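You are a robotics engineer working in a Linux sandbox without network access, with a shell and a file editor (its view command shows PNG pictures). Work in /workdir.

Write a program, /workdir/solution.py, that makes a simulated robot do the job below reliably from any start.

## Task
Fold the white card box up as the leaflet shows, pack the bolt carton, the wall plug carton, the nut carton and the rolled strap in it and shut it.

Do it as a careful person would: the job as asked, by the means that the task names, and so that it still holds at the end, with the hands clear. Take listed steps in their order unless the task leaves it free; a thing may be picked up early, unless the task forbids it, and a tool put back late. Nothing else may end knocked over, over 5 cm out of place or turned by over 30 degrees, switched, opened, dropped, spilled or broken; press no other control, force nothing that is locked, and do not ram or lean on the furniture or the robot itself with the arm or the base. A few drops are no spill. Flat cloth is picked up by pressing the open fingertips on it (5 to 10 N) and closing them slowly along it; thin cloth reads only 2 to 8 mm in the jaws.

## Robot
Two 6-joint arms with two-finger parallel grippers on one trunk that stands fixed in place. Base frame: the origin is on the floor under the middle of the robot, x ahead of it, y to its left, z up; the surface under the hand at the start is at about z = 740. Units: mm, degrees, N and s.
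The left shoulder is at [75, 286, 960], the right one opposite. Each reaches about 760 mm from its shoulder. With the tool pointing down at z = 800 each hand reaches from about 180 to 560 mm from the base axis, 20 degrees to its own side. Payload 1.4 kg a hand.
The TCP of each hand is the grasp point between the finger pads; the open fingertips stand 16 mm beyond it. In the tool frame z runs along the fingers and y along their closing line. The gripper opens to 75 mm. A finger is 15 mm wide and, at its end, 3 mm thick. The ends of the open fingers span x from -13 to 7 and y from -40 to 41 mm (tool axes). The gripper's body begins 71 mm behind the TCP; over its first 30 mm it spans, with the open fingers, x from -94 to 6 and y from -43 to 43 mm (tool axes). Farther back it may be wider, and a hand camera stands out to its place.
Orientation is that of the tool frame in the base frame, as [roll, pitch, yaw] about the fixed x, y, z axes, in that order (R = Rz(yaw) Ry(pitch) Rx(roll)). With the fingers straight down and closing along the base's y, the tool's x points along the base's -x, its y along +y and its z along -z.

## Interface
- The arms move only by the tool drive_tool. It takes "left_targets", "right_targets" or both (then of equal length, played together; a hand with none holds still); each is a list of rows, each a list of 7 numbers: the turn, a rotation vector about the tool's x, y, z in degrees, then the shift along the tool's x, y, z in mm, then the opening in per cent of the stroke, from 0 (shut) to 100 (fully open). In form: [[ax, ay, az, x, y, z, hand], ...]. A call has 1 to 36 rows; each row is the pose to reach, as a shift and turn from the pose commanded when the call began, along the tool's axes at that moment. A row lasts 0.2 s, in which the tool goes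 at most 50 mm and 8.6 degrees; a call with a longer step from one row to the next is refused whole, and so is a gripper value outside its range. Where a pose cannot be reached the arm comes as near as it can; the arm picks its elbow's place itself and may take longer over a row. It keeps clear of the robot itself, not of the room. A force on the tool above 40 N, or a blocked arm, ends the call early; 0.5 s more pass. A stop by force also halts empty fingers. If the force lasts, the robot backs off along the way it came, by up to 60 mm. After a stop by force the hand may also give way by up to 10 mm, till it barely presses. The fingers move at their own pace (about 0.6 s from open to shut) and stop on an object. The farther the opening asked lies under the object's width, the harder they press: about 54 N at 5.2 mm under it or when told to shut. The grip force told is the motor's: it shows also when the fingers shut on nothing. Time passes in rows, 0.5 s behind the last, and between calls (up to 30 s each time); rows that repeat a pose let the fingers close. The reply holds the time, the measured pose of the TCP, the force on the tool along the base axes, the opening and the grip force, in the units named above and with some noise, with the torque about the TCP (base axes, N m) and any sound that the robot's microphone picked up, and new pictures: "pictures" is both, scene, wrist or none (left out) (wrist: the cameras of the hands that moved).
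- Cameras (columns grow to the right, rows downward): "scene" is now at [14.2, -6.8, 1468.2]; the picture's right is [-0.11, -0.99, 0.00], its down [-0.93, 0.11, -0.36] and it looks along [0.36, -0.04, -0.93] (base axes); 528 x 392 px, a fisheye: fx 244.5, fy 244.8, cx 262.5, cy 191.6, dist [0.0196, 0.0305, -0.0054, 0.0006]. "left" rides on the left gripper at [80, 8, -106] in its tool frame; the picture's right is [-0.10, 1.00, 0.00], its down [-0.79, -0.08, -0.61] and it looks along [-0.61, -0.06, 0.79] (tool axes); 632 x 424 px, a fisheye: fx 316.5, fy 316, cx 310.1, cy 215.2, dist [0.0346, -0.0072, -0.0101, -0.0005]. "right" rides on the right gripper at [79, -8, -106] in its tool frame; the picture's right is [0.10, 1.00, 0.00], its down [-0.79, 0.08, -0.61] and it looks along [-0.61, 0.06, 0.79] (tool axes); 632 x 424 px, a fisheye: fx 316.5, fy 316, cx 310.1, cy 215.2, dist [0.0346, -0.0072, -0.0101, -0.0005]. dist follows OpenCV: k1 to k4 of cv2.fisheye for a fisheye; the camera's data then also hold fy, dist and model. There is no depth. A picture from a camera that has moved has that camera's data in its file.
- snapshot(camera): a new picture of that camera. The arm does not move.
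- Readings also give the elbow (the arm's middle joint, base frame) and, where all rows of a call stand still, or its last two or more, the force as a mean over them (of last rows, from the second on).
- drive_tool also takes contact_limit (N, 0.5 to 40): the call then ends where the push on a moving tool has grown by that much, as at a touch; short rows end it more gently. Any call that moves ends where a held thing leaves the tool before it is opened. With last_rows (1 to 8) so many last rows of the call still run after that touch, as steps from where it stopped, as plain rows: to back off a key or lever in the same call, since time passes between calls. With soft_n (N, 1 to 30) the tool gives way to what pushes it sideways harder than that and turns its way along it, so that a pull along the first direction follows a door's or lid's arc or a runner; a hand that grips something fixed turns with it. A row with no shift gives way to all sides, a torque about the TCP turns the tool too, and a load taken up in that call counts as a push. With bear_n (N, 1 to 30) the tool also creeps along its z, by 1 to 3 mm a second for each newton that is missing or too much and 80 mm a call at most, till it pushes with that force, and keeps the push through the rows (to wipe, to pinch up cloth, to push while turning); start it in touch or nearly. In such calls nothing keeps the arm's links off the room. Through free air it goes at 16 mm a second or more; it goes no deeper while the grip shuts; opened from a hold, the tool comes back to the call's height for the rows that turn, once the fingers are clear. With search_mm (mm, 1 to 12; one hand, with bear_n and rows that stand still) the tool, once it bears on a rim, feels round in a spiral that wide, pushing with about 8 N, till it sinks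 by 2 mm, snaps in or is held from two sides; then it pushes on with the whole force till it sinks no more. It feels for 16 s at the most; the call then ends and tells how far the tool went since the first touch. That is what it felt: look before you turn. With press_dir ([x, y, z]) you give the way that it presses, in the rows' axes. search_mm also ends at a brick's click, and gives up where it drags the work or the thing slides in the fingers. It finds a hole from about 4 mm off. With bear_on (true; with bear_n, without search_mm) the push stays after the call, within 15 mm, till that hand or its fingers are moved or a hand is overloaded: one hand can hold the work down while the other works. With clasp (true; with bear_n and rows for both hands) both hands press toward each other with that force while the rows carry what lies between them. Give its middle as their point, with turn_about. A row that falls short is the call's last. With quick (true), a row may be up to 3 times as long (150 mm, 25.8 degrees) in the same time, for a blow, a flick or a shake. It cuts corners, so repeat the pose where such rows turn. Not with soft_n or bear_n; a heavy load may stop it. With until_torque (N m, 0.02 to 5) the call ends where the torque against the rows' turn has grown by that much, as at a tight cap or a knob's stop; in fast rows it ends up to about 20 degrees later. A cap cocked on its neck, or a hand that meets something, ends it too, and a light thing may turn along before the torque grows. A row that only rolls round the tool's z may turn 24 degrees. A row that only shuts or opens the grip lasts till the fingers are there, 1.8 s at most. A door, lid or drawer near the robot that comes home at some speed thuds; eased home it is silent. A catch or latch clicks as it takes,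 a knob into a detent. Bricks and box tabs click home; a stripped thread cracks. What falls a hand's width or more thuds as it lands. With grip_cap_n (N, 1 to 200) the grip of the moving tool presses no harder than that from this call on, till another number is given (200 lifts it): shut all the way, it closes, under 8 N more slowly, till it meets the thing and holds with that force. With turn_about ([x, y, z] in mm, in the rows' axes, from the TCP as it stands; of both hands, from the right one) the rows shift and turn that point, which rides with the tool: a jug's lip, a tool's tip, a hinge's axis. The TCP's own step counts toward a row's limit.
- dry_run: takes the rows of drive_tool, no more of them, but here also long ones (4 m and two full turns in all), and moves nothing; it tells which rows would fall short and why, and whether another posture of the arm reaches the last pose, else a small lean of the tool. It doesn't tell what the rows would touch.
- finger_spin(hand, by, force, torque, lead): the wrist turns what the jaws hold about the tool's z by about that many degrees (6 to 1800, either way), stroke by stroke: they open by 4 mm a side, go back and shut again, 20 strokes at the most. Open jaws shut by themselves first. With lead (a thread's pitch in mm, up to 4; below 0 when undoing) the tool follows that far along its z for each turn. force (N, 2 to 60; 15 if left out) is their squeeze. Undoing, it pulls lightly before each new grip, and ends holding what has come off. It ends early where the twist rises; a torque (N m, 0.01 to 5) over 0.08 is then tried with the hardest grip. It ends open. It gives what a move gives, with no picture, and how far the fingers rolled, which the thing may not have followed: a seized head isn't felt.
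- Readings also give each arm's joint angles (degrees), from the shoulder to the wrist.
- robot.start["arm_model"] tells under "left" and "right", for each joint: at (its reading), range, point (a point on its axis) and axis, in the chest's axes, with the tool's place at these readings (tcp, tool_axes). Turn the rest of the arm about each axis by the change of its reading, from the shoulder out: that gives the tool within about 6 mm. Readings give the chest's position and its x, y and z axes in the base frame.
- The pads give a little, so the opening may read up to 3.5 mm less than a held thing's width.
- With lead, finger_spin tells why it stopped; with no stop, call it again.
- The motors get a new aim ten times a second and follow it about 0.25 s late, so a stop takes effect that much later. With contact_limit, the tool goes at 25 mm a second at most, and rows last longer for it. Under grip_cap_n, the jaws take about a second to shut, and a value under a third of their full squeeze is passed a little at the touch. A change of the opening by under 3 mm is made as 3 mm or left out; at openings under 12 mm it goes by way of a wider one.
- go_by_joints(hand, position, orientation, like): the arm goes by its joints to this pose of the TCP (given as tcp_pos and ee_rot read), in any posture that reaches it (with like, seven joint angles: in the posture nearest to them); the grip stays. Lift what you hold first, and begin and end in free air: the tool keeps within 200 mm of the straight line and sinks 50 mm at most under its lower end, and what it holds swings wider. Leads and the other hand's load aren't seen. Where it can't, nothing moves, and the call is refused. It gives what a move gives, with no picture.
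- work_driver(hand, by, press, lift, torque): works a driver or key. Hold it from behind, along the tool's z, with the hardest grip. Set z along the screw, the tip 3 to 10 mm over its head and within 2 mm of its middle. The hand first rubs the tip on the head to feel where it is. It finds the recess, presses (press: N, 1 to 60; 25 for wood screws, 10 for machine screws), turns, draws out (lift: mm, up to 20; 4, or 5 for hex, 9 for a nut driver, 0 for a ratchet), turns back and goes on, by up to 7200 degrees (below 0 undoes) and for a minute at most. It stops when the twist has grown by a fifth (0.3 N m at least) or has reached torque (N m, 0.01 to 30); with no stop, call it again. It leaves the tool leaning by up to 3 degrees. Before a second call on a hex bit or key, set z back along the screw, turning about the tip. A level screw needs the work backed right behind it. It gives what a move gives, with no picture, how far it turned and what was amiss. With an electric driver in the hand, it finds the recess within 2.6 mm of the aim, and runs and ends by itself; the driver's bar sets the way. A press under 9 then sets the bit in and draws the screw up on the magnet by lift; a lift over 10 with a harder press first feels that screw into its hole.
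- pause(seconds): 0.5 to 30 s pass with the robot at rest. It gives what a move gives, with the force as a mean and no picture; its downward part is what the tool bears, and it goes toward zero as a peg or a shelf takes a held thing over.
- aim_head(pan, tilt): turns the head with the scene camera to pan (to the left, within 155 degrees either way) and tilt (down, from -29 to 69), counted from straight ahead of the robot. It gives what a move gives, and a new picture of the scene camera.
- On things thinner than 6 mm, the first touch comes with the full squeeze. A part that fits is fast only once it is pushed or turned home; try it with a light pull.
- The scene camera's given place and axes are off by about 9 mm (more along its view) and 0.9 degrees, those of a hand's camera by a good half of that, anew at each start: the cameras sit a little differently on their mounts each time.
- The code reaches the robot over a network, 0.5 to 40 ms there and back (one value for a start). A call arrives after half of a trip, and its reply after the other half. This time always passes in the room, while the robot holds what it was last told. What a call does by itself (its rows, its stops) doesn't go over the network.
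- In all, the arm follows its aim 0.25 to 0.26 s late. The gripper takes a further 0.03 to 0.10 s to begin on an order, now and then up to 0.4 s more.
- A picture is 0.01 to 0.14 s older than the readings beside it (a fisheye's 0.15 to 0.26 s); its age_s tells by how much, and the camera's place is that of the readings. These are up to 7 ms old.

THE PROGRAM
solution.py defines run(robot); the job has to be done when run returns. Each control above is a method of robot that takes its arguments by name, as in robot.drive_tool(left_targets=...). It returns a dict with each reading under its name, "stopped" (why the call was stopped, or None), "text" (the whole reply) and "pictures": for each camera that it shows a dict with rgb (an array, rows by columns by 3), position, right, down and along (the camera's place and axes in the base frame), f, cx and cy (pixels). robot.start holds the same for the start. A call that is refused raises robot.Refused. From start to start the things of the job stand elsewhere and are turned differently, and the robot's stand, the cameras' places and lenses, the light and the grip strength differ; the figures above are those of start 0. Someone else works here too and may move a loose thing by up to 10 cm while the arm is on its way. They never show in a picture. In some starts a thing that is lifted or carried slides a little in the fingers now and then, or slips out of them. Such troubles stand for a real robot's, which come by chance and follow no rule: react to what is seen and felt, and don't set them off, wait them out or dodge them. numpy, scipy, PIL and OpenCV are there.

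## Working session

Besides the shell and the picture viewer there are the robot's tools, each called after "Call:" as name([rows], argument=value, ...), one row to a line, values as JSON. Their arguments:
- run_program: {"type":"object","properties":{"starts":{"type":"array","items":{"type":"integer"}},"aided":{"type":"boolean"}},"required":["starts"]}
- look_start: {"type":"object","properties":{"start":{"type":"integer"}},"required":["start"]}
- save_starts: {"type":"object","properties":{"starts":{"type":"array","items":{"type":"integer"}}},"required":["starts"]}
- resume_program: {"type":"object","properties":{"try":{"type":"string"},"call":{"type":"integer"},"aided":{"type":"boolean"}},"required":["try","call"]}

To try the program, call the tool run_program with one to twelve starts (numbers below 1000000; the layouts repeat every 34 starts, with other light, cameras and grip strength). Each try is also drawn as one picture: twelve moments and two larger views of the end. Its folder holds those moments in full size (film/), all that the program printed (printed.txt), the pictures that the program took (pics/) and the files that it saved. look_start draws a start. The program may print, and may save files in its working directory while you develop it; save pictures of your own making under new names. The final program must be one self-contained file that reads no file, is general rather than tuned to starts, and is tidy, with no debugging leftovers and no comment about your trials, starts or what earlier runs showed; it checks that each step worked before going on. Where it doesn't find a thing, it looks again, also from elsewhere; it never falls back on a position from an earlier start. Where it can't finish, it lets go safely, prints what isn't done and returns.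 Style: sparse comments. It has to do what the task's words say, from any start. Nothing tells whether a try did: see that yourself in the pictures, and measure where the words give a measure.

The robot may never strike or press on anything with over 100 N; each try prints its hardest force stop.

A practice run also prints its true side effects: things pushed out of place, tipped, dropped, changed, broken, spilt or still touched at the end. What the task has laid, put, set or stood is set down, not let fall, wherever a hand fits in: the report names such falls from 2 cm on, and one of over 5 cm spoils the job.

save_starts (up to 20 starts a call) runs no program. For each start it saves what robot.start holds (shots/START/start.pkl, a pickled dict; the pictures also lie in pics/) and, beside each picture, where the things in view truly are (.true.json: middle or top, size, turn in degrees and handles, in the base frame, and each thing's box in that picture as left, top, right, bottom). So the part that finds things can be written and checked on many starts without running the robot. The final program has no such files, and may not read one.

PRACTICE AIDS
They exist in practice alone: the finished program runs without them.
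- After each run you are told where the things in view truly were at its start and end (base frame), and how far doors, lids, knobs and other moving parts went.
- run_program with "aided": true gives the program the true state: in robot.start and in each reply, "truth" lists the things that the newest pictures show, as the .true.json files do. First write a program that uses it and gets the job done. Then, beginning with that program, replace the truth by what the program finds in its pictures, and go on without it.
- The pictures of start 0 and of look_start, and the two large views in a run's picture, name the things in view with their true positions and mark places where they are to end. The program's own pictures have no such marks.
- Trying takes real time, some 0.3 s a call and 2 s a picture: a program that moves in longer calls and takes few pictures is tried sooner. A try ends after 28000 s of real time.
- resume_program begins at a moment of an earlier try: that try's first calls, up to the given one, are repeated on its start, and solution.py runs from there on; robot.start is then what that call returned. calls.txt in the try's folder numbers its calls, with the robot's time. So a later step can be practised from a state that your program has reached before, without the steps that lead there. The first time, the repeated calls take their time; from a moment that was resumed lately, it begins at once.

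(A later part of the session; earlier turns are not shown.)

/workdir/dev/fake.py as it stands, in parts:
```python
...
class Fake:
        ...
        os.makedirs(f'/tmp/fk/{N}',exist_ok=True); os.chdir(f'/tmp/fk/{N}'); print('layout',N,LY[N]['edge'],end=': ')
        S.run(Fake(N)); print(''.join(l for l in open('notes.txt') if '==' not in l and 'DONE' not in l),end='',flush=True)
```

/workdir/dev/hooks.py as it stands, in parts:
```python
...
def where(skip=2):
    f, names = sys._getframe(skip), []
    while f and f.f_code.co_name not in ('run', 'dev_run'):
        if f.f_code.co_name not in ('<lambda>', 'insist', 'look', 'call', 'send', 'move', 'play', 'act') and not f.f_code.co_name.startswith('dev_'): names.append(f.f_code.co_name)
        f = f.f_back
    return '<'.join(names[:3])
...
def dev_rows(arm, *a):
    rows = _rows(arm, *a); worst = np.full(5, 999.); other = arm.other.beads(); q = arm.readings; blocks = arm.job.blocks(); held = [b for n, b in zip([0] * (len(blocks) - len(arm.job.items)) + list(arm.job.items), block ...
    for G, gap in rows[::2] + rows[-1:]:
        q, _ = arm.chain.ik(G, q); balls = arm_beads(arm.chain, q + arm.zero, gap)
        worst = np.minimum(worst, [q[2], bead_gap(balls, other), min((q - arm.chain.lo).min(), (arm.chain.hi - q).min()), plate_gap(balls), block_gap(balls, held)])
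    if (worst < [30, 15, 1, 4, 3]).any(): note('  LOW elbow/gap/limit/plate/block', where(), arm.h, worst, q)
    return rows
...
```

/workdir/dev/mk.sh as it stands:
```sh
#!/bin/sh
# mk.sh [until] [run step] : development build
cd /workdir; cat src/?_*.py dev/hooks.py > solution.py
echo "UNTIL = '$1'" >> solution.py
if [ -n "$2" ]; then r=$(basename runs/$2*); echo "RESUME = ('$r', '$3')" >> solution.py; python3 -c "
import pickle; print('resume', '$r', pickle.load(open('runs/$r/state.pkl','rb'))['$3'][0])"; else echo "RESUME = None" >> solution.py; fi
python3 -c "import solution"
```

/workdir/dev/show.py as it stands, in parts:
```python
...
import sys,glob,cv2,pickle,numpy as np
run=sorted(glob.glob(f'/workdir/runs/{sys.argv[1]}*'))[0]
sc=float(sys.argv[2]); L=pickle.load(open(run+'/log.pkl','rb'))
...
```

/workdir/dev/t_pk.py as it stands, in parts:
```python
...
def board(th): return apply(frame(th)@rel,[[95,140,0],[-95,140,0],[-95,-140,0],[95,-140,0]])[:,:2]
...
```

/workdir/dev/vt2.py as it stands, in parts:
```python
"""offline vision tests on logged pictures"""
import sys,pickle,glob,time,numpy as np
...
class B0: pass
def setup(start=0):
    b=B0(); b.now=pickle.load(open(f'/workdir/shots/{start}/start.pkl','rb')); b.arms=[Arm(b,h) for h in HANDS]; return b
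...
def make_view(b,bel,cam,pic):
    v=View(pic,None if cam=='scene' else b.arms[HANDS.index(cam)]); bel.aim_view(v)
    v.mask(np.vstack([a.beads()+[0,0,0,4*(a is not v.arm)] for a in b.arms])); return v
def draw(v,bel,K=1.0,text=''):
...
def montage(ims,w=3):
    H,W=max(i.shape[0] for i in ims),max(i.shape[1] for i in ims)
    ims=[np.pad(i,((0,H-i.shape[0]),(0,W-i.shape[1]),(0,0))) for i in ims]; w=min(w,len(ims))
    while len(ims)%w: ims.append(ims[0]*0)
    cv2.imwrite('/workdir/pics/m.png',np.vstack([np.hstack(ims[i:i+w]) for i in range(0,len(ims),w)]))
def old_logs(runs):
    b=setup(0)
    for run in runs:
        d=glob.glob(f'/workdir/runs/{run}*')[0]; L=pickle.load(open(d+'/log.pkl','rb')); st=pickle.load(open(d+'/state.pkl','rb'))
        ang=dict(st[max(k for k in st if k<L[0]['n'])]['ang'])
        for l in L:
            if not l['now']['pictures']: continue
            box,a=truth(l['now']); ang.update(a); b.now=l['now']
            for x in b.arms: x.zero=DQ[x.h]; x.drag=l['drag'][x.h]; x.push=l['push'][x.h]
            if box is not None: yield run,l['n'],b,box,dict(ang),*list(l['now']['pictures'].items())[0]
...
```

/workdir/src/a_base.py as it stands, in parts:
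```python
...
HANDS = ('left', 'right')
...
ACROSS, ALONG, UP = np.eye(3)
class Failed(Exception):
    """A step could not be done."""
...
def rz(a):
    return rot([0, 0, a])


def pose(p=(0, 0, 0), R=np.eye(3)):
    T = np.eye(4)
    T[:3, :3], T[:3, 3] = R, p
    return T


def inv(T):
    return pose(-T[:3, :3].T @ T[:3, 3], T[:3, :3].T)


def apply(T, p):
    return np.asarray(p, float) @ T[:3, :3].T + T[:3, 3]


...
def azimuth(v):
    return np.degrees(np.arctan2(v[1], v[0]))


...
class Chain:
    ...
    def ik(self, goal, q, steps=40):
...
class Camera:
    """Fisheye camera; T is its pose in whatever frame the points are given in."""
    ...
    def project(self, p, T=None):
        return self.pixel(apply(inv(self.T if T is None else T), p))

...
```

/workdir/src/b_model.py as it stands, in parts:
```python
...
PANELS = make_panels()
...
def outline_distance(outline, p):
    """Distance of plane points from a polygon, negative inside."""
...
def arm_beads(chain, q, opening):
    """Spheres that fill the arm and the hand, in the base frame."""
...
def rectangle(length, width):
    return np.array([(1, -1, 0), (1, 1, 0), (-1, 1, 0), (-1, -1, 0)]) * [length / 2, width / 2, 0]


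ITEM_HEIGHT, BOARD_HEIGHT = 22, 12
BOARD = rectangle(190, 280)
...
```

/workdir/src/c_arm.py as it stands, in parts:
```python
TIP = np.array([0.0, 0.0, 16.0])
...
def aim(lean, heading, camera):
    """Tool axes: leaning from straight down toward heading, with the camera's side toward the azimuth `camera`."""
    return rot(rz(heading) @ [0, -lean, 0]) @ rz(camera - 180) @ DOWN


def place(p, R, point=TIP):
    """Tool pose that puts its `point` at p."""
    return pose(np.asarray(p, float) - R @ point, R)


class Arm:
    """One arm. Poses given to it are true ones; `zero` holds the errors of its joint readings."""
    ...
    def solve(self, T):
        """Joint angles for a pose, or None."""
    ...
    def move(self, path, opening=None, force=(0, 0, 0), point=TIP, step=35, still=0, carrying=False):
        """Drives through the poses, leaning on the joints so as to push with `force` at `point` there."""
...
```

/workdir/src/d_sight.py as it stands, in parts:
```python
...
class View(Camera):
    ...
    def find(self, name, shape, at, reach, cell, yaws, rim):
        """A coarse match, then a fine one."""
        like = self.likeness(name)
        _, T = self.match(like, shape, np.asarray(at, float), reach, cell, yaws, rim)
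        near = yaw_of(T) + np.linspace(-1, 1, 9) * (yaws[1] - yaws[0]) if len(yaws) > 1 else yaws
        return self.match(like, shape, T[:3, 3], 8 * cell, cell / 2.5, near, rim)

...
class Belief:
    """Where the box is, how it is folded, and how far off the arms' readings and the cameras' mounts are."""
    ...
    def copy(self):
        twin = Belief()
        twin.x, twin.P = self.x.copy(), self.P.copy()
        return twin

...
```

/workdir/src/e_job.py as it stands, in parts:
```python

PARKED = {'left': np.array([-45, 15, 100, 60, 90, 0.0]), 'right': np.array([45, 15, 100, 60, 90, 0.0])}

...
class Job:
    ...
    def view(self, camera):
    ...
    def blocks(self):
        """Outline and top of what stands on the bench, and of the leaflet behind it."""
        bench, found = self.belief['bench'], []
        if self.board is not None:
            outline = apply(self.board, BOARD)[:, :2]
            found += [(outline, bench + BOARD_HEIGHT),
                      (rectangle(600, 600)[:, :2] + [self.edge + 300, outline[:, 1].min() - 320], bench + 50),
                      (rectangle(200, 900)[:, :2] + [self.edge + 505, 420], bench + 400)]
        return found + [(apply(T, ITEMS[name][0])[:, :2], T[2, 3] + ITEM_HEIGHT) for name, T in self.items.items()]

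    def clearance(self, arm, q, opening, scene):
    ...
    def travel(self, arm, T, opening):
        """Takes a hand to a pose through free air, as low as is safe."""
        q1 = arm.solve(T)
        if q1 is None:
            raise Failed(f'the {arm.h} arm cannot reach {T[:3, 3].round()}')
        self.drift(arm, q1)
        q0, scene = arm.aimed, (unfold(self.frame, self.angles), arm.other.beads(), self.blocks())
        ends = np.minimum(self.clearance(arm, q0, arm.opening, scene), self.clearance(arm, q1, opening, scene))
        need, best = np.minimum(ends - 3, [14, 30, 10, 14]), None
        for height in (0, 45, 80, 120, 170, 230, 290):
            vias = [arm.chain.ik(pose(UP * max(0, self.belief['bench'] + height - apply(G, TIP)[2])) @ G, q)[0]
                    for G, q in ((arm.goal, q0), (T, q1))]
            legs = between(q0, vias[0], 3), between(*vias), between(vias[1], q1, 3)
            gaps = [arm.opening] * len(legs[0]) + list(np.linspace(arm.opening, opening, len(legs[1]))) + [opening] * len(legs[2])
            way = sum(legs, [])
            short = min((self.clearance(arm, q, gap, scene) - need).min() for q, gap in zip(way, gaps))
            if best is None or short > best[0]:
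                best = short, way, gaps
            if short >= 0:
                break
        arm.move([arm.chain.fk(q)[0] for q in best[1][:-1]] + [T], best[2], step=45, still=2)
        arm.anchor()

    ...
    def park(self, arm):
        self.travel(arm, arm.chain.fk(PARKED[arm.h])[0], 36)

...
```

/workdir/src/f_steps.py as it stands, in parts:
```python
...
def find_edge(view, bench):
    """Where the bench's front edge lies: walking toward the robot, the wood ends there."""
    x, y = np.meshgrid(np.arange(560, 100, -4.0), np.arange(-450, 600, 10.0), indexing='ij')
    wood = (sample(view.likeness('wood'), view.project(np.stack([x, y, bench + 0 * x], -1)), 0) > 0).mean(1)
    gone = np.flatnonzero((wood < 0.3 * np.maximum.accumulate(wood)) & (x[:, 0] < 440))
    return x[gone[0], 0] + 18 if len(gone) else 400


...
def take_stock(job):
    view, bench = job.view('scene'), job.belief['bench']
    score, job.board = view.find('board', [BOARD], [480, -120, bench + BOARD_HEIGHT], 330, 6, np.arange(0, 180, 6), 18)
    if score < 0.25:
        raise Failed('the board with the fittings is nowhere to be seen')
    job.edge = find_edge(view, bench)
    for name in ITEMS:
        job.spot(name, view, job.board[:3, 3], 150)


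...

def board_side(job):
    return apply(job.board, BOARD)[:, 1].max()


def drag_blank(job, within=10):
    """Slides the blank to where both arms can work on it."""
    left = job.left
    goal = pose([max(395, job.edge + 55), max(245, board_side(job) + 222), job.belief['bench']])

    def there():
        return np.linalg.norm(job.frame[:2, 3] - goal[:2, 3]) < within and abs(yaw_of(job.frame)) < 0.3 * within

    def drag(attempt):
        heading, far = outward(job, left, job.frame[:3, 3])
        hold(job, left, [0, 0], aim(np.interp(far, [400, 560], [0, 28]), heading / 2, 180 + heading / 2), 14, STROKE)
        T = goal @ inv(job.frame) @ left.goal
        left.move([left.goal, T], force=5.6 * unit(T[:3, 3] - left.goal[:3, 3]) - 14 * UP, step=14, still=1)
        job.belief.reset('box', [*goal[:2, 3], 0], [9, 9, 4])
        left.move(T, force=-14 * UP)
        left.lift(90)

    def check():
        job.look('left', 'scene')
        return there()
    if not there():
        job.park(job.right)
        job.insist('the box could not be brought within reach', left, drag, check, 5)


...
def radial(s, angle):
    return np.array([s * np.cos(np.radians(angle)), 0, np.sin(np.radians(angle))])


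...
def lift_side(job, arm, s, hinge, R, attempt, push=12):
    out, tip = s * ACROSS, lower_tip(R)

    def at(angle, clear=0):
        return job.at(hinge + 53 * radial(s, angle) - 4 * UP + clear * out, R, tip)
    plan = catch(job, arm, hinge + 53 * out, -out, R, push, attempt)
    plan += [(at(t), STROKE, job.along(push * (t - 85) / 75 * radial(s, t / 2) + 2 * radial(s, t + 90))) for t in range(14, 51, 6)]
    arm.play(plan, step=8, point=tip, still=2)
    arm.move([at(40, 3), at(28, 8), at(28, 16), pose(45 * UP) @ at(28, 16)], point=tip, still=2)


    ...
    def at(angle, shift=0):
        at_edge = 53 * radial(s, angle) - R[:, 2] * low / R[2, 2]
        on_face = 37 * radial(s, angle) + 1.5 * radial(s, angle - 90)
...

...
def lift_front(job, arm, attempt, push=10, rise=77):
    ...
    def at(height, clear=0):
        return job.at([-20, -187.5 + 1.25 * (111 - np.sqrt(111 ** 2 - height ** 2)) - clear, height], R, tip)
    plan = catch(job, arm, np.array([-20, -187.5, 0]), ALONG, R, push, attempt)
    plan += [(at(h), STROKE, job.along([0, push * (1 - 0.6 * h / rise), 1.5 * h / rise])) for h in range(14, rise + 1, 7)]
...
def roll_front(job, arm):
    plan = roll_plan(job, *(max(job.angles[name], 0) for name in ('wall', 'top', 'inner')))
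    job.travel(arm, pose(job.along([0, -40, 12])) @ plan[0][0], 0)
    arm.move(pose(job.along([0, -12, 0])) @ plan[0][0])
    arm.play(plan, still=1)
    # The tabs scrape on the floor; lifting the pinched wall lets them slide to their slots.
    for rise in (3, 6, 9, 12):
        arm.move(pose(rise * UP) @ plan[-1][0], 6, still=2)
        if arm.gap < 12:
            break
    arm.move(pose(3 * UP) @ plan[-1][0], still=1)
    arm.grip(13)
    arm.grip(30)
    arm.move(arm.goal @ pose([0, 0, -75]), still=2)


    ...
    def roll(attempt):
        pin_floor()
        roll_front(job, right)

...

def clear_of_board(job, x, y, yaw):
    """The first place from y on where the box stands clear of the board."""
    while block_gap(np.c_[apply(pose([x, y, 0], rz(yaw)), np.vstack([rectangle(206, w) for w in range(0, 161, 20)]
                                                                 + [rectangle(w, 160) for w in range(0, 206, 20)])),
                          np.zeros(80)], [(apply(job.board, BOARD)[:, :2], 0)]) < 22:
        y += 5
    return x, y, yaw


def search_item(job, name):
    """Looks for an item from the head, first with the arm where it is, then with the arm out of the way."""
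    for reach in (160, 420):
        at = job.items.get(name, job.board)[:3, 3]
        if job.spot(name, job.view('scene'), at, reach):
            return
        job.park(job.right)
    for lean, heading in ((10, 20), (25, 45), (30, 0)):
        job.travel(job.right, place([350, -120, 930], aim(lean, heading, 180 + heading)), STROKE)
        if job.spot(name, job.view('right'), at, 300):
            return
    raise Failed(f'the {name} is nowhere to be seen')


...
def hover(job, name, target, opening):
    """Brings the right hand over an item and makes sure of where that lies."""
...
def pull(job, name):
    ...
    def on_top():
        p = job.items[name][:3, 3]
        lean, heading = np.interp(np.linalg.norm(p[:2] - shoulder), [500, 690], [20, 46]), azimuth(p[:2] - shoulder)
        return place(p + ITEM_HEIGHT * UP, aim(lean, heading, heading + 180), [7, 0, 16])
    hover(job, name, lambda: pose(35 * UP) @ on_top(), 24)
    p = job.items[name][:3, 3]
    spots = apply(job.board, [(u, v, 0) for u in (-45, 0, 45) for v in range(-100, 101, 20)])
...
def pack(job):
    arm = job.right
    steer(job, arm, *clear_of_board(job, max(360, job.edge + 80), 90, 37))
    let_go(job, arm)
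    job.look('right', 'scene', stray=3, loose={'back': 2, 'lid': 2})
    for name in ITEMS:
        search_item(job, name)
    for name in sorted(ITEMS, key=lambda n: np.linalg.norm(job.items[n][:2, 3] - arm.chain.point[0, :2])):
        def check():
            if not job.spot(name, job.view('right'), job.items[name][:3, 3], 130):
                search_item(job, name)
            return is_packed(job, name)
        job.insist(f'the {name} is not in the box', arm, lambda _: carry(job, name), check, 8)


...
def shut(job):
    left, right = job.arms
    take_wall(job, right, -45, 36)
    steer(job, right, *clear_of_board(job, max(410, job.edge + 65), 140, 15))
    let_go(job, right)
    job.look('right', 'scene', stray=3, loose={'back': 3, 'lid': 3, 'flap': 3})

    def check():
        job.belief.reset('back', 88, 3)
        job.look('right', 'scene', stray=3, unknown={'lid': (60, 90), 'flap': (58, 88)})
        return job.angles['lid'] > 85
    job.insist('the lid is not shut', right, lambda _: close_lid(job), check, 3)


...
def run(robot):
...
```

View /workdir/pics/m.png

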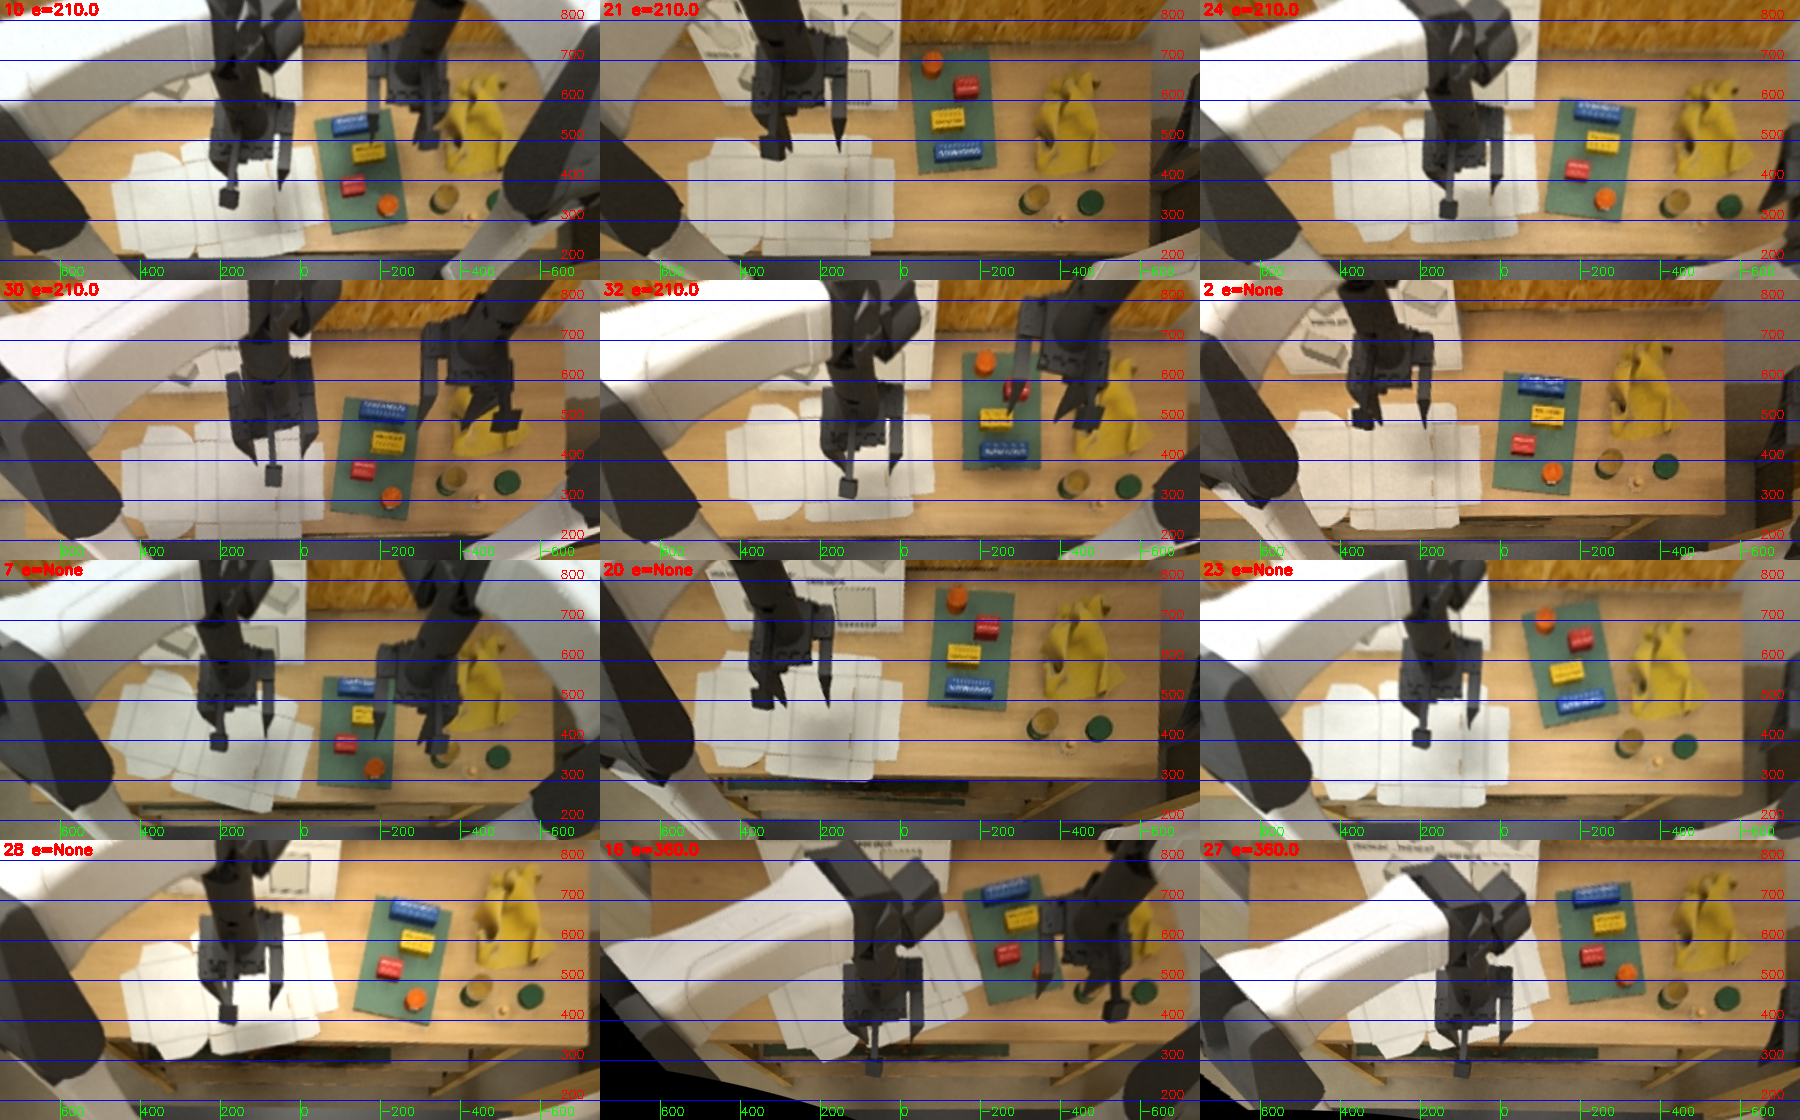

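```bash
cd /workdir && python3 - <<'E'
import pickle
LY=pickle.load(open('dev/layouts.pkl','rb'))
for n,e in {2:260,7:260,23:260,20:310,28:310}.items(): LY[n]['edge']=float(e)
pickle.dump(LY,open('dev/layouts.pkl','wb'))
E
cat > /tmp/t.py <<'E'
exec(open('/workdir/dev/vt2.py').read())
b=setup(0); a=b.arms[1]
for cam in (180,90,270):
  for lean in (30,40,46,52,58):
    out=[]
    for z in (760,774,800,830):
        best=0
        for d in range(560,800,5):
            T=place([60+d*np.cos(.35),-300+d*np.sin(.35),z],aim(lean,20,20+cam)); q=a.solve(T)
            if q is None or q[2]<30: break
            best=d; balls=arm_beads(a.chain,q,0); low=(balls[:,2]-balls[:,3]); far=np.linalg.norm(balls[:,:3]-apply(T,TIP),axis=1)>50
        out.append(best)
    print(cam,lean,out,round(low[far].min()-z))
E
python3 /tmp/t.py
```

```text
180 30 [615, 615, 610, 605] 38
180 40 [660, 660, 655, 650] 26
180 46 [680, 680, 680, 675] 10
180 52 [705, 705, 700, 700] -7
180 58 [720, 725, 720, 720] -24
90 30 [655, 655, 650, 645] 34
90 40 [690, 690, 690, 685] 27
90 46 [710, 710, 710, 710] 23
90 52 [725, 730, 730, 730] 18
90 58 [740, 740, 745, 745] 13
270 30 [655, 655, 650, 645] 34
270 40 [690, 690, 690, 685] 27
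270 46 [710, 710, 710, 710] 23
270 52 [725, 730, 730, 730] 18
270 58 [740, 740, 745, 745] 13
```

```bash
cd /workdir && python3 - <<'E'
import re
def sub(f,a,b,n=1):
    s=open(f).read(); assert s.count(a)>=1,(f,a); assert n==0 or s.count(a)==n,(s.count(a),a); open(f,'w').write(s.replace(a,b))
e,f='src/e_job.py','src/f_steps.py'
sub(e,"PARKED = {'left': np.array([-45, 15, 100, 60, 90, 0.0]), 'right': np.array([45, 15, 100, 60, 90, 0.0])}","PARKED = np.array([-45, 15, 100, 60, 90, 0.0])")
sub(e,"PARKED[arm.h]","PARKED")
sub(e,"""        if self.board is not None:
            outline = apply(self.board, BOARD)[:, :2]
            found += [(outline, bench + BOARD_HEIGHT),
                      (rectangle(600, 600)[:, :2] + [self.edge + 300, outline[:, 1].min() - 320], bench + 50),
                      (rectangle(200, 900)[:, :2] + [self.edge + 505, 420], bench + 400)]
""","""        if self.board is not None:
            outline = apply(self.board, BOARD)[:, :2]
            found += [(outline, bench + BOARD_HEIGHT),
                      (rectangle(600, 600)[:, :2] + [self.edge + 300, outline[:, 1].min() - 320], bench + 50)]
            found += [(rectangle(200, 900)[:, :2] + [self.edge + 462 + 0.36 * z, outline[:, 1].max() + 480], bench + z + 60)
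                      for z in range(0, 300, 60)]
""")
sub(e,"""            vias = [arm.chain.ik(pose(UP * max(0, self.belief['bench'] + height - apply(G, TIP)[2])) @ G, q)[0]
                    for G, q in ((arm.goal, q0), (T, q1))]
""","""            vias = [arm.chain.ik(pose(UP * max(0, self.belief['bench'] + height - apply(G, TIP)[2])) @ G, q)[0]
                    for G, q in ((arm.goal, q0), (T, q1))]
            vias = np.clip(vias, arm.chain.lo + [5, 5, 15, 5, 5, 5], arm.chain.hi - 5)
""")
sub(f,"""    score, job.board = view.find('board', [BOARD], [480, -120, bench + BOARD_HEIGHT], 330, 6, np.arange(0, 180, 6), 18)
    if score < 0.25:
        raise Failed('the board with the fittings is nowhere to be seen')
    job.edge = find_edge(view, bench)
""","""    score, board = view.find('board', [BOARD], [480, -120, bench + BOARD_HEIGHT], 330, 6, np.arange(0, 180, 6), 18)
    if score < 0.25:
        raise Failed('the board with the fittings is nowhere to be seen')
    job.board, job.edge = board, find_edge(view, bench)
""")
sub(f,"""def board_side(job):
    return apply(job.board, BOARD)[:, 1].max()


""","""def clear_of_board(job, outlines, x, y, yaw):
    \"\"\"The first place from y on where the outlines, given in the box's frame, lie clear of the board.\"\"\"
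    points = np.vstack([np.linspace(o[:, :2], np.roll(o[:, :2], 1, 0), 12).reshape(-1, 2) for o in outlines])
    while outline_distance(apply(job.board, BOARD)[:, :2], points @ rz(yaw)[:2, :2].T + [x, y]).min() < 20:
        y += 4
    return x, y, yaw


""")
sub(f,"""    goal = pose([max(395, job.edge + 55), max(245, board_side(job) + 222), job.belief['bench']])
""","""    room = [p[3] for p in PANELS.values()] + [rectangle(70, 40) + [-20, -185, 0]]
    goal = pose([*clear_of_board(job, room, np.clip(395, job.edge + 45, job.edge + 160), 245, 0)[:2], job.belief['bench']])
""")
i=open(f).read(); a=i.index("def clear_of_board(job, x, y, yaw):"); b=i.index("def search_item")
open(f,'w').write(i[:a]+i[b:])
sub(f,"clear_of_board(job, max(360","clear_of_board(job, [PANELS['floor'][3]], max(360")
sub(f,"clear_of_board(job, max(410","clear_of_board(job, [PANELS['floor'][3]], max(410")
sub(f,"""    arm.move([at(40, 3), at(28, 8), at(28, 16), pose(45 * UP) @ at(28, 16)], point=tip, still=2)
""","""    clear = job.at(hinge + 53 * radial(s, 28) + 16 * out + 40 * UP, aim(-s * 5, 180, 90), tip)
    arm.move([at(40, 3), at(28, 8), at(28, 16), clear], point=tip, still=2)
""")
sub(f,"""        return job.at([-20, -187.5 + 1.25 * (111 - np.sqrt(111 ** 2 - height ** 2)) - clear, height], R, tip)
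""","""        v = -187.5 + 1.25 * (111 - np.sqrt(111 ** 2 - height ** 2)) - clear
        return job.at([-20, v, height], aim(16 + 8 * height / rise, 90, 180), tip)
""")
sub(f,"arm.move(arm.goal @ pose([0, 0, -75]), still=2)","arm.move([arm.goal @ pose([0, 0, -30]), pose(35 * UP) @ arm.goal @ pose([0, 0, -30])], still=2)")
sub(f,"""        lean, heading = np.interp(np.linalg.norm(p[:2] - shoulder), [500, 690], [20, 46]), azimuth(p[:2] - shoulder)
        return place(p + ITEM_HEIGHT * UP, aim(lean, heading, heading + 180), [7, 0, 16])
    hover(job, name, lambda: pose(35 * UP) @ on_top(), 24)
""","""        lean, heading = np.interp(np.linalg.norm(p[:2] - shoulder), [520, 730], [15, 56]), azimuth(p[:2] - shoulder)
        return place(p + ITEM_HEIGHT * UP, aim(lean, heading, heading + 90))
    hover(job, name, lambda: pose(40 * UP) @ on_top(), 0)
""")
sub('dev/fake.py',"""        S.run(Fake(N)); print(''.join(l for l in open('notes.txt') if '==' not in l and 'DONE' not in l),end='',flush=True)""","""        S.run(Fake(N)); W={}
        for l in open('notes.txt'):
            if 'LOW' in l:
                k=tuple(l.split()[3:5]); v=np.array(l.split('[')[2].split(']')[0].split(),float); W[k]=np.minimum(W.get(k,v),v)
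            elif 'FAILED' in l: print(l[:200],end='')
        for k,v in W.items(): print('  ',*k,*[f'{n}={x:.0f}' for n,x,m in zip('elbow gap limit plate block'.split(),v,[30,15,1,4,3]) if x<m],flush=True)""")
sub('dev/hooks.py',"if not n or 'carry' not in where() and 'pull' not in where()]","if not n or not any(k in where() for k in ('carry', 'pull', 'shut'))]")
E
sh dev/mk.sh && (python3 dev/fake.py 16 10 1 8 > /tmp/f1.txt 2>&1 & python3 dev/fake.py 27 21 3 20 > /tmp/f2.txt 2>&1; wait; cat /tmp/f1.txt /tmp/f2.txt | cut -c1-200)
```

```text
layout 16 360.0: all steps done
   pull<carry<pack right block=-3
layout 10 210.0: all steps done
   travel<approach<catch left block=-9
   catch<lift_side<fold_sides left block=-11
   lift_side<fold_sides left block=-8
   bend_side<fold_sides left block=-7
   hold<fold_ears right block=-12
   roll_front<roll<fold_front right plate=3
layout 1 310.0: all steps done
   hold<fold_ears right block=-12
   pull<carry<pack right block=-2
layout 8 310.0: all steps done
   pull<carry<pack right block=-4
layout 27 360.0: all steps done
   pull<carry<pack right block=-4
layout 21 210.0: all steps done
   travel<approach<catch left block=-9
   catch<lift_side<fold_sides left block=-11
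   lift_side<fold_sides left block=-8
   travel<bend_side<fold_sides left
   bend_side<fold_sides left block=-7
   hold<fold_ears right block=-12
   roll_front<roll<fold_front right plate=3
   pull<carry<pack right block=-3
   travel<hover<pull right elbow=21
layout 3 260.0: all steps done
   hold<fold_ears right block=-12
   pull<carry<pack right block=-4
layout 20 310.0: all steps done
   pull<carry<pack right block=-5
```

Call:
run_program(starts=[0], aided=true)

```text
start 0: the program ran to its end; ended at 486 s after 214 calls; force stops 0; side effects: none; picture: runs/056_start0/film.png
truly, at the start (base frame, mm): white card box middle [452.0, 74.0, 741.0], turned -4.0 degrees; bolt carton middle [624.0, -226.0, 763.0], turned -79.0 degrees; white card box inside top [453.0, 76.0, 743.0], turned -4.0 degrees; wall plug carton middle [557.0, -260.0, 763.0], turned -79.0 degrees; nut carton middle [476.0, -225.0, 763.0], turned -79.0 degrees; rolled strap middle [431.0, -311.0, 763.0], turned -79.0 degrees; white card box left side middle [325.0, 84.0, 741.0], turned to 0.0 degrees (shut 90.0, open 0.0); white card box left front ear middle [318.0, -19.0, 741.0], turned to -0.0 degrees (shut 90.0, open 0.0); white card box left back ear middle [332.0, 186.0, 741.0], turned to 0.0 degrees (shut 90.0, open 0.0); wax tin middle [420.0, -415.0, 761.0], turned -90.0 degrees; white card box inner wall middle [441.0, -88.0, 741.0], turned to -0.0 degrees (shut 90.0, open 0.0); fittings board middle [522.0, -247.0, 746.0], turned -79.0 degrees; white card box wall top middle [443.0, -58.0, 741.0], turned to -0.0 degrees (shut 90.0, open 0.0); white card box front wall middle [445.0, -29.0, 741.0], turned to -0.0 degrees (shut 90.0, open 0.0); wax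 pad middle [380.0, -488.0, 750.0], turned -90.0 degrees; white card box back wall middle [460.0, 178.0, 741.0], turned to -0.0 degrees (shut 90.0, open 0.0)
truly, at the end (base frame, mm): white card box middle [392.0, 246.0, 741.0], turned 0.0 degrees; bolt carton middle [624.0, -226.0, 763.0], turned -79.0 degrees; white card box inside top [392.0, 248.0, 743.0], turned 0.0 degrees; wall plug carton middle [557.0, -260.0, 763.0], turned -79.0 degrees; nut carton middle [476.0, -225.0, 763.0], turned -79.0 degrees; rolled strap middle [431.0, -311.0, 763.0], turned -79.0 degrees; white card box left lid wing middle [276.0, 451.0, 742.0], turned to 0.0 degrees (shut 90.0, open 0.0); wax pad middle [380.0, -488.0, 750.0], turned -90.0 degrees; white card box lid flap middle [393.0, 541.0, 742.0], turned to 0.0 degrees (shut 90.0, open 0.0); white card box lid middle [393.0, 447.0, 742.0], turned to -0.0 degrees (shut 90.0, open 0.0); wax tin lid middle [420.0, -560.0, 746.0], turned -90.0 degrees; wax tin middle [420.0, -415.0, 761.0], turned -90.0 degrees; white card box left back ear middle [318.0, 320.0, 771.0], turned to 88.6 degrees (shut 90.0, open 0.0); white card box back wall middle [392.0, 349.0, 742.0], turned to 0.0 degrees (shut 90.0, open 0.0); white card box right lid wing middle [510.0, 450.0, 742.0], turned to 0.1 degrees (shut 90.0, open 0.0); white card box right back ear middle [467.0, 320.0, 771.0], turned to 87.6 degrees (shut 90.0, open 0.0)
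truly, parts that move: white card box left side turns from 90 (shut) to 0 (open) degrees: 0 at the start, 0 to 137 on the way, 84.9 at the end; white card box left front ear turns from 90 (shut) to 0 (open) degrees: -0 at the start, -5 to 151.5 on the way, 86 at the end; white card box left back ear turns from 90 (shut) to 0 (open) degrees: 0 at the start, -4.9 to 152.7 on the way, 88.6 at the end; white card box inner wall turns from 90 (shut) to 0 (open) degrees: -0 at the start, -0.1 to 122.8 on the way, 66.5 at the end; white card box wall top turns from 90 (shut) to 0 (open) degrees: -0 at the start, -0.3 to 93.7 on the way, 47.7 at the end; white card box front wall turns from 90 (shut) to 0 (open) degrees: -0 at the start, -4 to 90.5 on the way, 52.7 at the end; white card box back wall turns from 90 (shut) to 0 (open) degrees: -0 at the start, -1.3 to 0.3 on the way, 0 at the end; white card box left lid wing turns from 90 (shut) to 0 (open) degrees: 0 at the start, 0 to 0 on the way, 0 at the end
FAILED in fold_front Failed('the inner wall is not rolled over')
```

```bash
cd /workdir && cut -c1-190 runs/056_start0/notes.txt
```

```text
[0] == survey clock 0.0
[6] take_stock<survey spot bolt carton scene [ 612. -212.  751.] ('err', array([-12.2,  14. ,  -1.3]), 2, 'tilt', 0)
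[6] take_stock<survey spot wall plug carton scene [ 545. -245.  751.] ('err', array([-11.7,  15.1,  -1.3]), 14, 'tilt', 0)
[6] take_stock<survey spot nut carton scene [ 470. -213.  751.] ('err', array([-5.6, 12.3, -1.3]), 7, 'tilt', 0)
[6] take_stock<survey spot rolled strap scene [ 426. -298.  751.] ('err', array([-4.7, 12.9, -1.3]), 79, 'tilt', 0)
[6] == prepare clock 9.2
[9] calibrate<prepare l q 54 0.88 [449  78  -4   0] err [-2.9  3.6 -0.4 -0. ]
[12] calibrate<prepare l q 43 0.93 [450  77  -4   0] err [-2.2  3.2 -0.4 -0. ]
[15] calibrate<prepare l q 45 0.87 [450  74  -4   0] err [-2.2 -0.  -0.1 -0. ]
[18] calibrate<prepare l q 39 0.84 [449  75  -4   0] err [-2.8  0.6 -0.1 -0. ]
[21] approach<hold<drag l q 33 0.89 [449  75  -4   0] err [-3.   0.5  0.  -0. ]
[27] check<drag_blank<prepare ls q 64 0.89 [403 222  -5   0] err [-3.7  2.4  0.3 -0. ]
[29] approach<hold<drag l q 28 0.88 [403 223  -5   0] err [-3.9  3.   0.4 -0. ]
[35] check<drag_blank<prepare ls q 58 0.88 [394 242  -3   0] err [-3.9  2.1  0.2 -0. ]
[38] calibrate<prepare l q 38 0.78 [395 242  -3   0] err [-3.1  2.3  0.2 -0. ]
[41] calibrate<prepare l q 33 0.97 [394 243  -3   0] err [-3.8  2.7  0.2 -0. ]
[44] calibrate<prepare l q 39 0.90 [395 244  -3   0] err [-3.4  3.5  0.1 -0. ]
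[47] calibrate<prepare l q 32 1.00 [394 244  -3   0] err [-3.7  3.7  0.1 -0. ]
[51] calibrate<prepare r q 50 0.97 [394 242  -3   0] err [-3.9  2.3 -0.1 -0. ]
[54] calibrate<prepare r q 46 0.81 [394 242  -3   0] err [-4.   2.  -0.2 -0. ]
[57] calibrate<prepare r q 41 0.84 [394 242  -3   0] err [-4.   2.  -0.1  0. ]
[60] calibrate<prepare r q 63 0.90 [394 241  -3   0] err [-4.2  1.5 -0.2 -0. ]
[62] prepare s q 26 0.86 [394 241  -3   0] err [-4.   1.3 -0.2 -0. ]
[63] take_stock<prepare spot bolt carton scene [ 616. -219.  752.] ('err', array([-7.9,  7. ,  0.1]), 2, 'tilt', 0)
[63] take_stock<prepare spot wall plug carton scene [ 551. -254.  752.] ('err', array([-6. ,  6. ,  0.1]), 12, 'tilt', 0)
[63] take_stock<prepare spot nut carton scene [ 474. -220.  752.] ('err', array([-2. ,  4.6,  0.1]), 7, 'tilt', 0)
[63] take_stock<prepare spot rolled strap scene [ 430. -304.  752.] ('err', array([-1.1,  6.6,  0.1]), 79, 'tilt', 0)
[63] == fold_sides clock 104.6
[65] approach<hold<fold_sides r q 23 0.89 [394 241  -3   0] err [-4.1  0.8 -0.3 -0. ]
[68] approach<catch<lift_side l q 28 0.77 [394 242  -3   0] err [-4.5  0.8 -0.4 -0. ]
[72] check<fold_sides l q 25 0.77 [396 243  -4   0] err [-7.2  1.6  0.  -0. ] ns=34(27)*
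[78] check<fold_sides l q 39 0.94 [397 243  -4   0] err [-5.6  1.9  0.8 -0. ] ns=81(80)
[78]   LOW elbow/gap/limit/plate/block travel<approach<catch left [51.3 35.  16.3 66.  -8.9] [ 11.4  65.1  51.3  71.7  87.9 -82.1]
[80] approach<catch<lift_side l q 30 0.85 [399 242  -4   0] err [-3.7  0.9  0.7 -0. ]
[80]   LOW elbow/gap/limit/plate/block catch<lift_side<fold_sides left [ 51.2  49.8  18.4  66.  -14.2] [ 12.   67.5  51.2  67.9  89.2 -81.3]
[81]   LOW elbow/gap/limit/plate/block lift_side<fold_sides left [55.5 34.6 10.5 66.   1.1] [ 12.4  56.1  64.   72.2  88.  -78.7]
[82]   LOW elbow/gap/limit/plate/block lift_side<fold_sides left [46.7 54.8 13.6 66.  -9.6] [ 12.6  46.7  75.1  51.6  91.1 -80.3]
[84] check<fold_sides l q 29 0.84 [398 243  -3   0] err [-0.4 -0.2 -0.3 -0. ]
[84]   LOW elbow/gap/limit/plate/block travel<approach<catch left [51.2 55.3 16.3 66.  -9.7] [ 11.2  65.3  51.2  71.7  88.  -80.2]
[86] approach<catch<lift_side l q 29 0.86 [396 244  -3   0] err [-1.9  0.5  0.   0. ]
[86]   LOW elbow/gap/limit/plate/block catch<lift_side<fold_sides left [ 52.8  52.5  18.7  66.  -12. ] [ 11.   66.8  54.2  66.9  88.3 -79.9]
[88]   LOW elbow/gap/limit/plate/block lift_side<fold_sides left [49.1 56.1 14.5 66.  -8.2] [ 12.1  46.1  76.5  51.4  91.2 -79.2]
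[90] check<fold_sides l q 29 0.84 [395 245  -2   0] err [ 1.4  0.5 -0.9  0. ] fs=21(17)
[90]   LOW elbow/gap/limit/plate/block travel<bend_side<fold_sides left [53.4 60.3 16.  66.   0.4] [ 10.6  62.8  53.4  72.   87.9 -79.9]
[91]   LOW elbow/gap/limit/plate/block bend_side<fold_sides left [54.7 35.9 18.4 66.  -8.7] [ 12.4  48.2  84.9  56.4  86.5 -77.3]
[96] check<fold_sides l q 35 0.81 [394 245  -2   0] err [ 0.5  1.2 -0.5  0. ] fs=81(81)
[98] == fold_ears clock 191.6
[100] approach<hold<fold_ears r q 28 0.88 [394 247  -1   0] err [-0.2  2.8 -0.2  0. ]
[103] approach<fold_ear<fold_ears l q 44 0.79 [392 247  -1   0] err [-1.8  1.9  0.1  0. ]
[111] check<fold_ears l q 43 0.88 [391 246  -1   0] err [-3.3  0.7  0.2  0. ] fbe=89(88)
[113] approach<fold_ear<fold_ears l q 44 0.87 [390 245  -1   0] err [-3.6 -0.4  0.1  0. ]
[121] check<fold_ears l q 30 0.86 [390 244  -1   0] err [-4.3 -0.8  0.2  0. ] ffe=88(88)
[123] approach<fold_ear<fold_ears l q 29 0.93 [389 246  -1   0] err [-5.2  1.  -0.4  0. ]
[131] check<fold_ears l q 73 0.94 [389 247  -1   0] err [-4.   0.8 -0.   0. ] nbe=90(89)
[133] approach<fold_ear<fold_ears l q 26 0.87 [388 246  -1   0] err [-4.9 -0.1  0.3 -0. ]
[141] check<fold_ears l q 55 0.86 [388 246  -1   0] err [-4.7 -0.4  0.3 -0. ] nfe=88(88)
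[142] == fold_front clock 301.2
[145] approach<hold<pin_floor l q 39 0.82 [387 246   0   0] err [-5.7 -0.2  0.7 -0. ]
[148] approach<catch<lift_front r q 29 0.71 [387 247  -1   0] err [-5.9  0.6  0.4 -0. ]
[152] started<fold_front r q 35 0.68 [388 247   0   0] err [-5.2  1.1  0.7 -0. ] wall=17(17)
[163] started<fold_front r q 22 0.51 [388 248   0   0] err [-3.8  2.8  0.1  0. ] wall=8(8) top=53(51)
[165] approach<hold<pin_floor l q 45 0.91 [388 247   0   0] err [-4.5  1.6 -0.2  0. ]
[211] FAILED Failed('the inner wall is not rolled over') 
```

```bash
cd /workdir && cat > dev/lg.py <<'E'
"""lg.py run from to : per-call listing"""
import sys,glob,pickle,numpy as np
sys.path.insert(0,'/workdir')
exec(open('/workdir/src/a_base.py').read())
np.set_printoptions(suppress=True,linewidth=200,precision=0)
d=glob.glob(f'/workdir/runs/{sys.argv[1]}*')[0]; L,K=pickle.load(open(d+'/log.pkl','rb'))
S={'left side':'ns','right side':'fs','left front ear':'nfe','right front ear':'ffe','left back ear':'nbe','right back ear':'fbe','front wall':'wall','wall top':'top','inner wall':'inner','back wall':'back','lid':'lid','lid flap':'flap','left lid wing':'nw','right lid wing':'fw'}
keys=sys.argv[5].split(',') if len(sys.argv)>5 else S.values()
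hs=[h for h in HANDS if h[0] in (sys.argv[4] if len(sys.argv)>4 else 'lr')]
f=lambda v:' '.join('%.0f'%x for x in v)
for l in L:
    if not int(sys.argv[2])<=l['n']<=int(sys.argv[3]): continue
    r=l['now']; out=[l['n'],l['name'][:5],l['at'][:26]]
    if 'left_tcp_pos' in r:
        F=inv(l['frame'])
        for h in hs: out.append(f"{h[0]}: at[{f(apply(F@l['tool'][h],[0,0,16]))}] err[{f(F[:3,:3]@(l['tool'][h][:3,3]-l['want'][h][:3,3]))}] F[{f(F[:3,:3]@r[h+'_wrist_force'])}] gap {r[h+'_opening']:.1f}")
    if r.get('pictures'): out+=list(r['pictures'])+[f"{S[t['name'][15:]]}={t['now']:.0f}" for t in r.get('truth',[]) if 'now' in t and S.get(t['name'][15:]) in keys]
    if r.get('heard'): out.append(r['heard'])
    if r.get('stopped'): out.append(r['stopped'][:50])
    print(*out)
E
cat > dev/pv.py <<'E'
"""pv.py run calls... : pictures of those calls with the belief of the following look drawn in"""
import sys
exec(open('/workdir/dev/vt2.py').read())
d=glob.glob(f'/workdir/runs/{sys.argv[1]}*')[0]; L,K=pickle.load(open(d+'/log.pkl','rb')); ims=[]
for a in sys.argv[2:]:
    n=int(a.rstrip('r')); l=next(l for l in L if l['n']>=n and l['now'].get('pictures')); cam,pic=list(l['now']['pictures'].items())[0]
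    k=next((k for k in K if k['n0']<l['n']<=k['n']),None)
    if k and not a.endswith('r'):
        s,x,P,arms=k['after'][:4]; b=B0(); b.now=s['now']; b.arms=[Arm(b,h) for h in HANDS]
        for u,w in zip(b.arms,arms): u.__dict__.update(w)
        bel=Belief(); bel.x,bel.P=x,P; ims.append(draw(make_view(b,bel,cam,pic),bel,1.0,f"{l['n']} {l['at']}"))
    else:
        im=pic['rgb'][...,::-1]
        if cam=='scene':
            c=Camera(pic); o=np.clip(c.project(l['frame'][:3,3])-[105,70],0,[317,250]).astype(int); im=cv2.resize(im[o[1]:o[1]+141,o[0]:o[0]+210],None,fx=3,fy=3,interpolation=cv2.INTER_CUBIC)
        else: im=im[::-1,::-1]
        im=im.copy(); cv2.putText(im,f"{l['n']} {l['at']}",(3,14),0,0.5,(0,0,255),1); ims.append(im)
montage(ims,2 if len(ims) in (2,4) else 3)
E
python3 dev/lg.py 056 152 190 r wall,top,inner; python3 dev/pv.py 056 152 163 177 188
```

```text
152 snaps view<started<fold_front right inner=1 top=1 wall=17
153 drive travel<crease_top<start r: at[-16 -204 24] err[-1 -2 -2] F[-0 0 2] gap 0.0
154 drive crease_top<start<fold_fron r: at[-16 -177 14] err[-1 1 -0] F[-1 -2 1] gap 0.0
155 drive lift<crease_top<start r: at[-16 -177 13] err[-1 0 -1] F[-2 -1 1] gap 0.0
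156 drive crease_top<start<fold_fron r: at[-15 -177 14] err[-0 1 -0] F[-1 -1 1] gap 0.0
157 drive crease_top<start<fold_fron r: at[-14 -179 11] err[1 -1 -3] F[-1 -2 -2] gap 0.0
158 drive crease_top<start<fold_fron r: at[-17 -122 45] err[-2 1 1] F[-2 -5 2] gap 0.0
159 pause wait<crease_top<start r: at[-17 -122 45] err[-2 1 1] F[-1 -4 2] gap 0.0
160 drive crease_top<start<fold_fron r: at[-16 -174 19] err[-1 -1 -1] F[-1 -1 1] gap 0.0
161 drive crease_top<start<fold_fron r: at[-13 -208 35] err[2 1 0] F[2 1 -1] gap 0.0
162 drive crease_top<start<fold_fron r: at[-15 -209 35] err[0 -0 0] F[1 0 -1] gap 0.0
163 snaps view<started<fold_front right inner=1 wall=8 top=51
164 drive travel<approach<hold r: at[-17 -210 37] err[-0 -0 0] F[1 1 -0] gap 0.0
165 snaps view<approach<hold left inner=1 top=51 wall=8
166 drive hold<pin_floor<roll r: at[-15 -209 37] err[-0 -0 0] F[1 1 -2] gap 0.0
167 drive travel<roll_front<roll r: at[-16 -167 11] err[-1 1 -1] F[-1 -1 1] gap 0.0
168 drive roll_front<roll<fold_front r: at[-16 -139 1] err[-1 1 0] F[-2 -1 1] gap 0.0
169 drive roll_front<roll<fold_front r: at[-12 -63 30] err[-1 10 8] F[-0 -1 5] gap 33.6
170 drive roll_front<roll<fold_front r: at[-11 -71 26] err[0 1 5] F[-3 -5 5] gap 14.2
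171 drive roll_front<roll<fold_front r: at[-11 -71 27] err[0 2 3] F[-0 2 -1] gap 12.0
172 drive roll_front<roll<fold_front r: at[-11 -73 27] err[0 0 0] F[0 1 -6] gap 9.6
173 drive roll_front<roll<fold_front r: at[-12 -73 25] err[-1 -0 2] F[-3 -3 6] gap 9.4
174 drive grip<roll_front<roll r: at[-12 -72 27] err[-0 0 3] F[0 1 -1] gap 13.4
175 drive grip<roll_front<roll r: at[-12 -72 27] err[-0 0 3] F[-0 -0 1] gap 30.4
176 drive roll_front<roll<fold_front r: at[-30 -73 83] err[1 1 2] F[1 3 -1] gap 30.4
177 drive travel<rolled<fold_front r: at[-40 -132 128] err[0 -2 -2] F[2 3 0] gap 60.0
178 snaps view<rolled<fold_front right inner=109 wall=90 top=70
179 drive travel<roll_front<roll r: at[-16 -142 47] err[-1 -2 -2] F[-1 -0 1] gap 0.0
180 drive roll_front<roll<fold_front r: at[-16 -114 40] err[-1 -1 2] F[-2 0 0] gap 0.0
181 drive roll_front<roll<fold_front r: at[-11 -70 42] err[0 2 20] F[-10 -4 23] gap 21.2
182 drive roll_front<roll<fold_front r: at[-11 -73 41] err[-0 -0 20] F[-12 -5 24] gap 15.8
183 drive roll_front<roll<fold_front r: at[-11 -75 42] err[-0 -2 18] F[-8 -2 16] gap 8.4
184 drive roll_front<roll<fold_front r: at[-11 -75 42] err[-0 -2 18] F[-8 -0 15] gap 8.0
185 drive grip<roll_front<roll r: at[-9 -74 35] err[2 -1 11] F[-2 -1 4] gap 11.6
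186 drive grip<roll_front<roll r: at[-8 -71 34] err[3 1 9] F[-0 1 1] gap 29.6
187 drive roll_front<roll<fold_front r: at[-31 -74 85] err[0 -0 4] F[-1 0 -1] gap 29.6
188 drive travel<rolled<fold_front r: at[-41 -130 131] err[-1 -0 1] F[2 2 -0] gap 60.4
189 snaps view<rolled<fold_front right top=48 inner=64 wall=52
190 drive travel<roll_front<roll r: at[-17 -148 41] err[-2 -1 -3] F[-1 -1 0] gap 0.0
```

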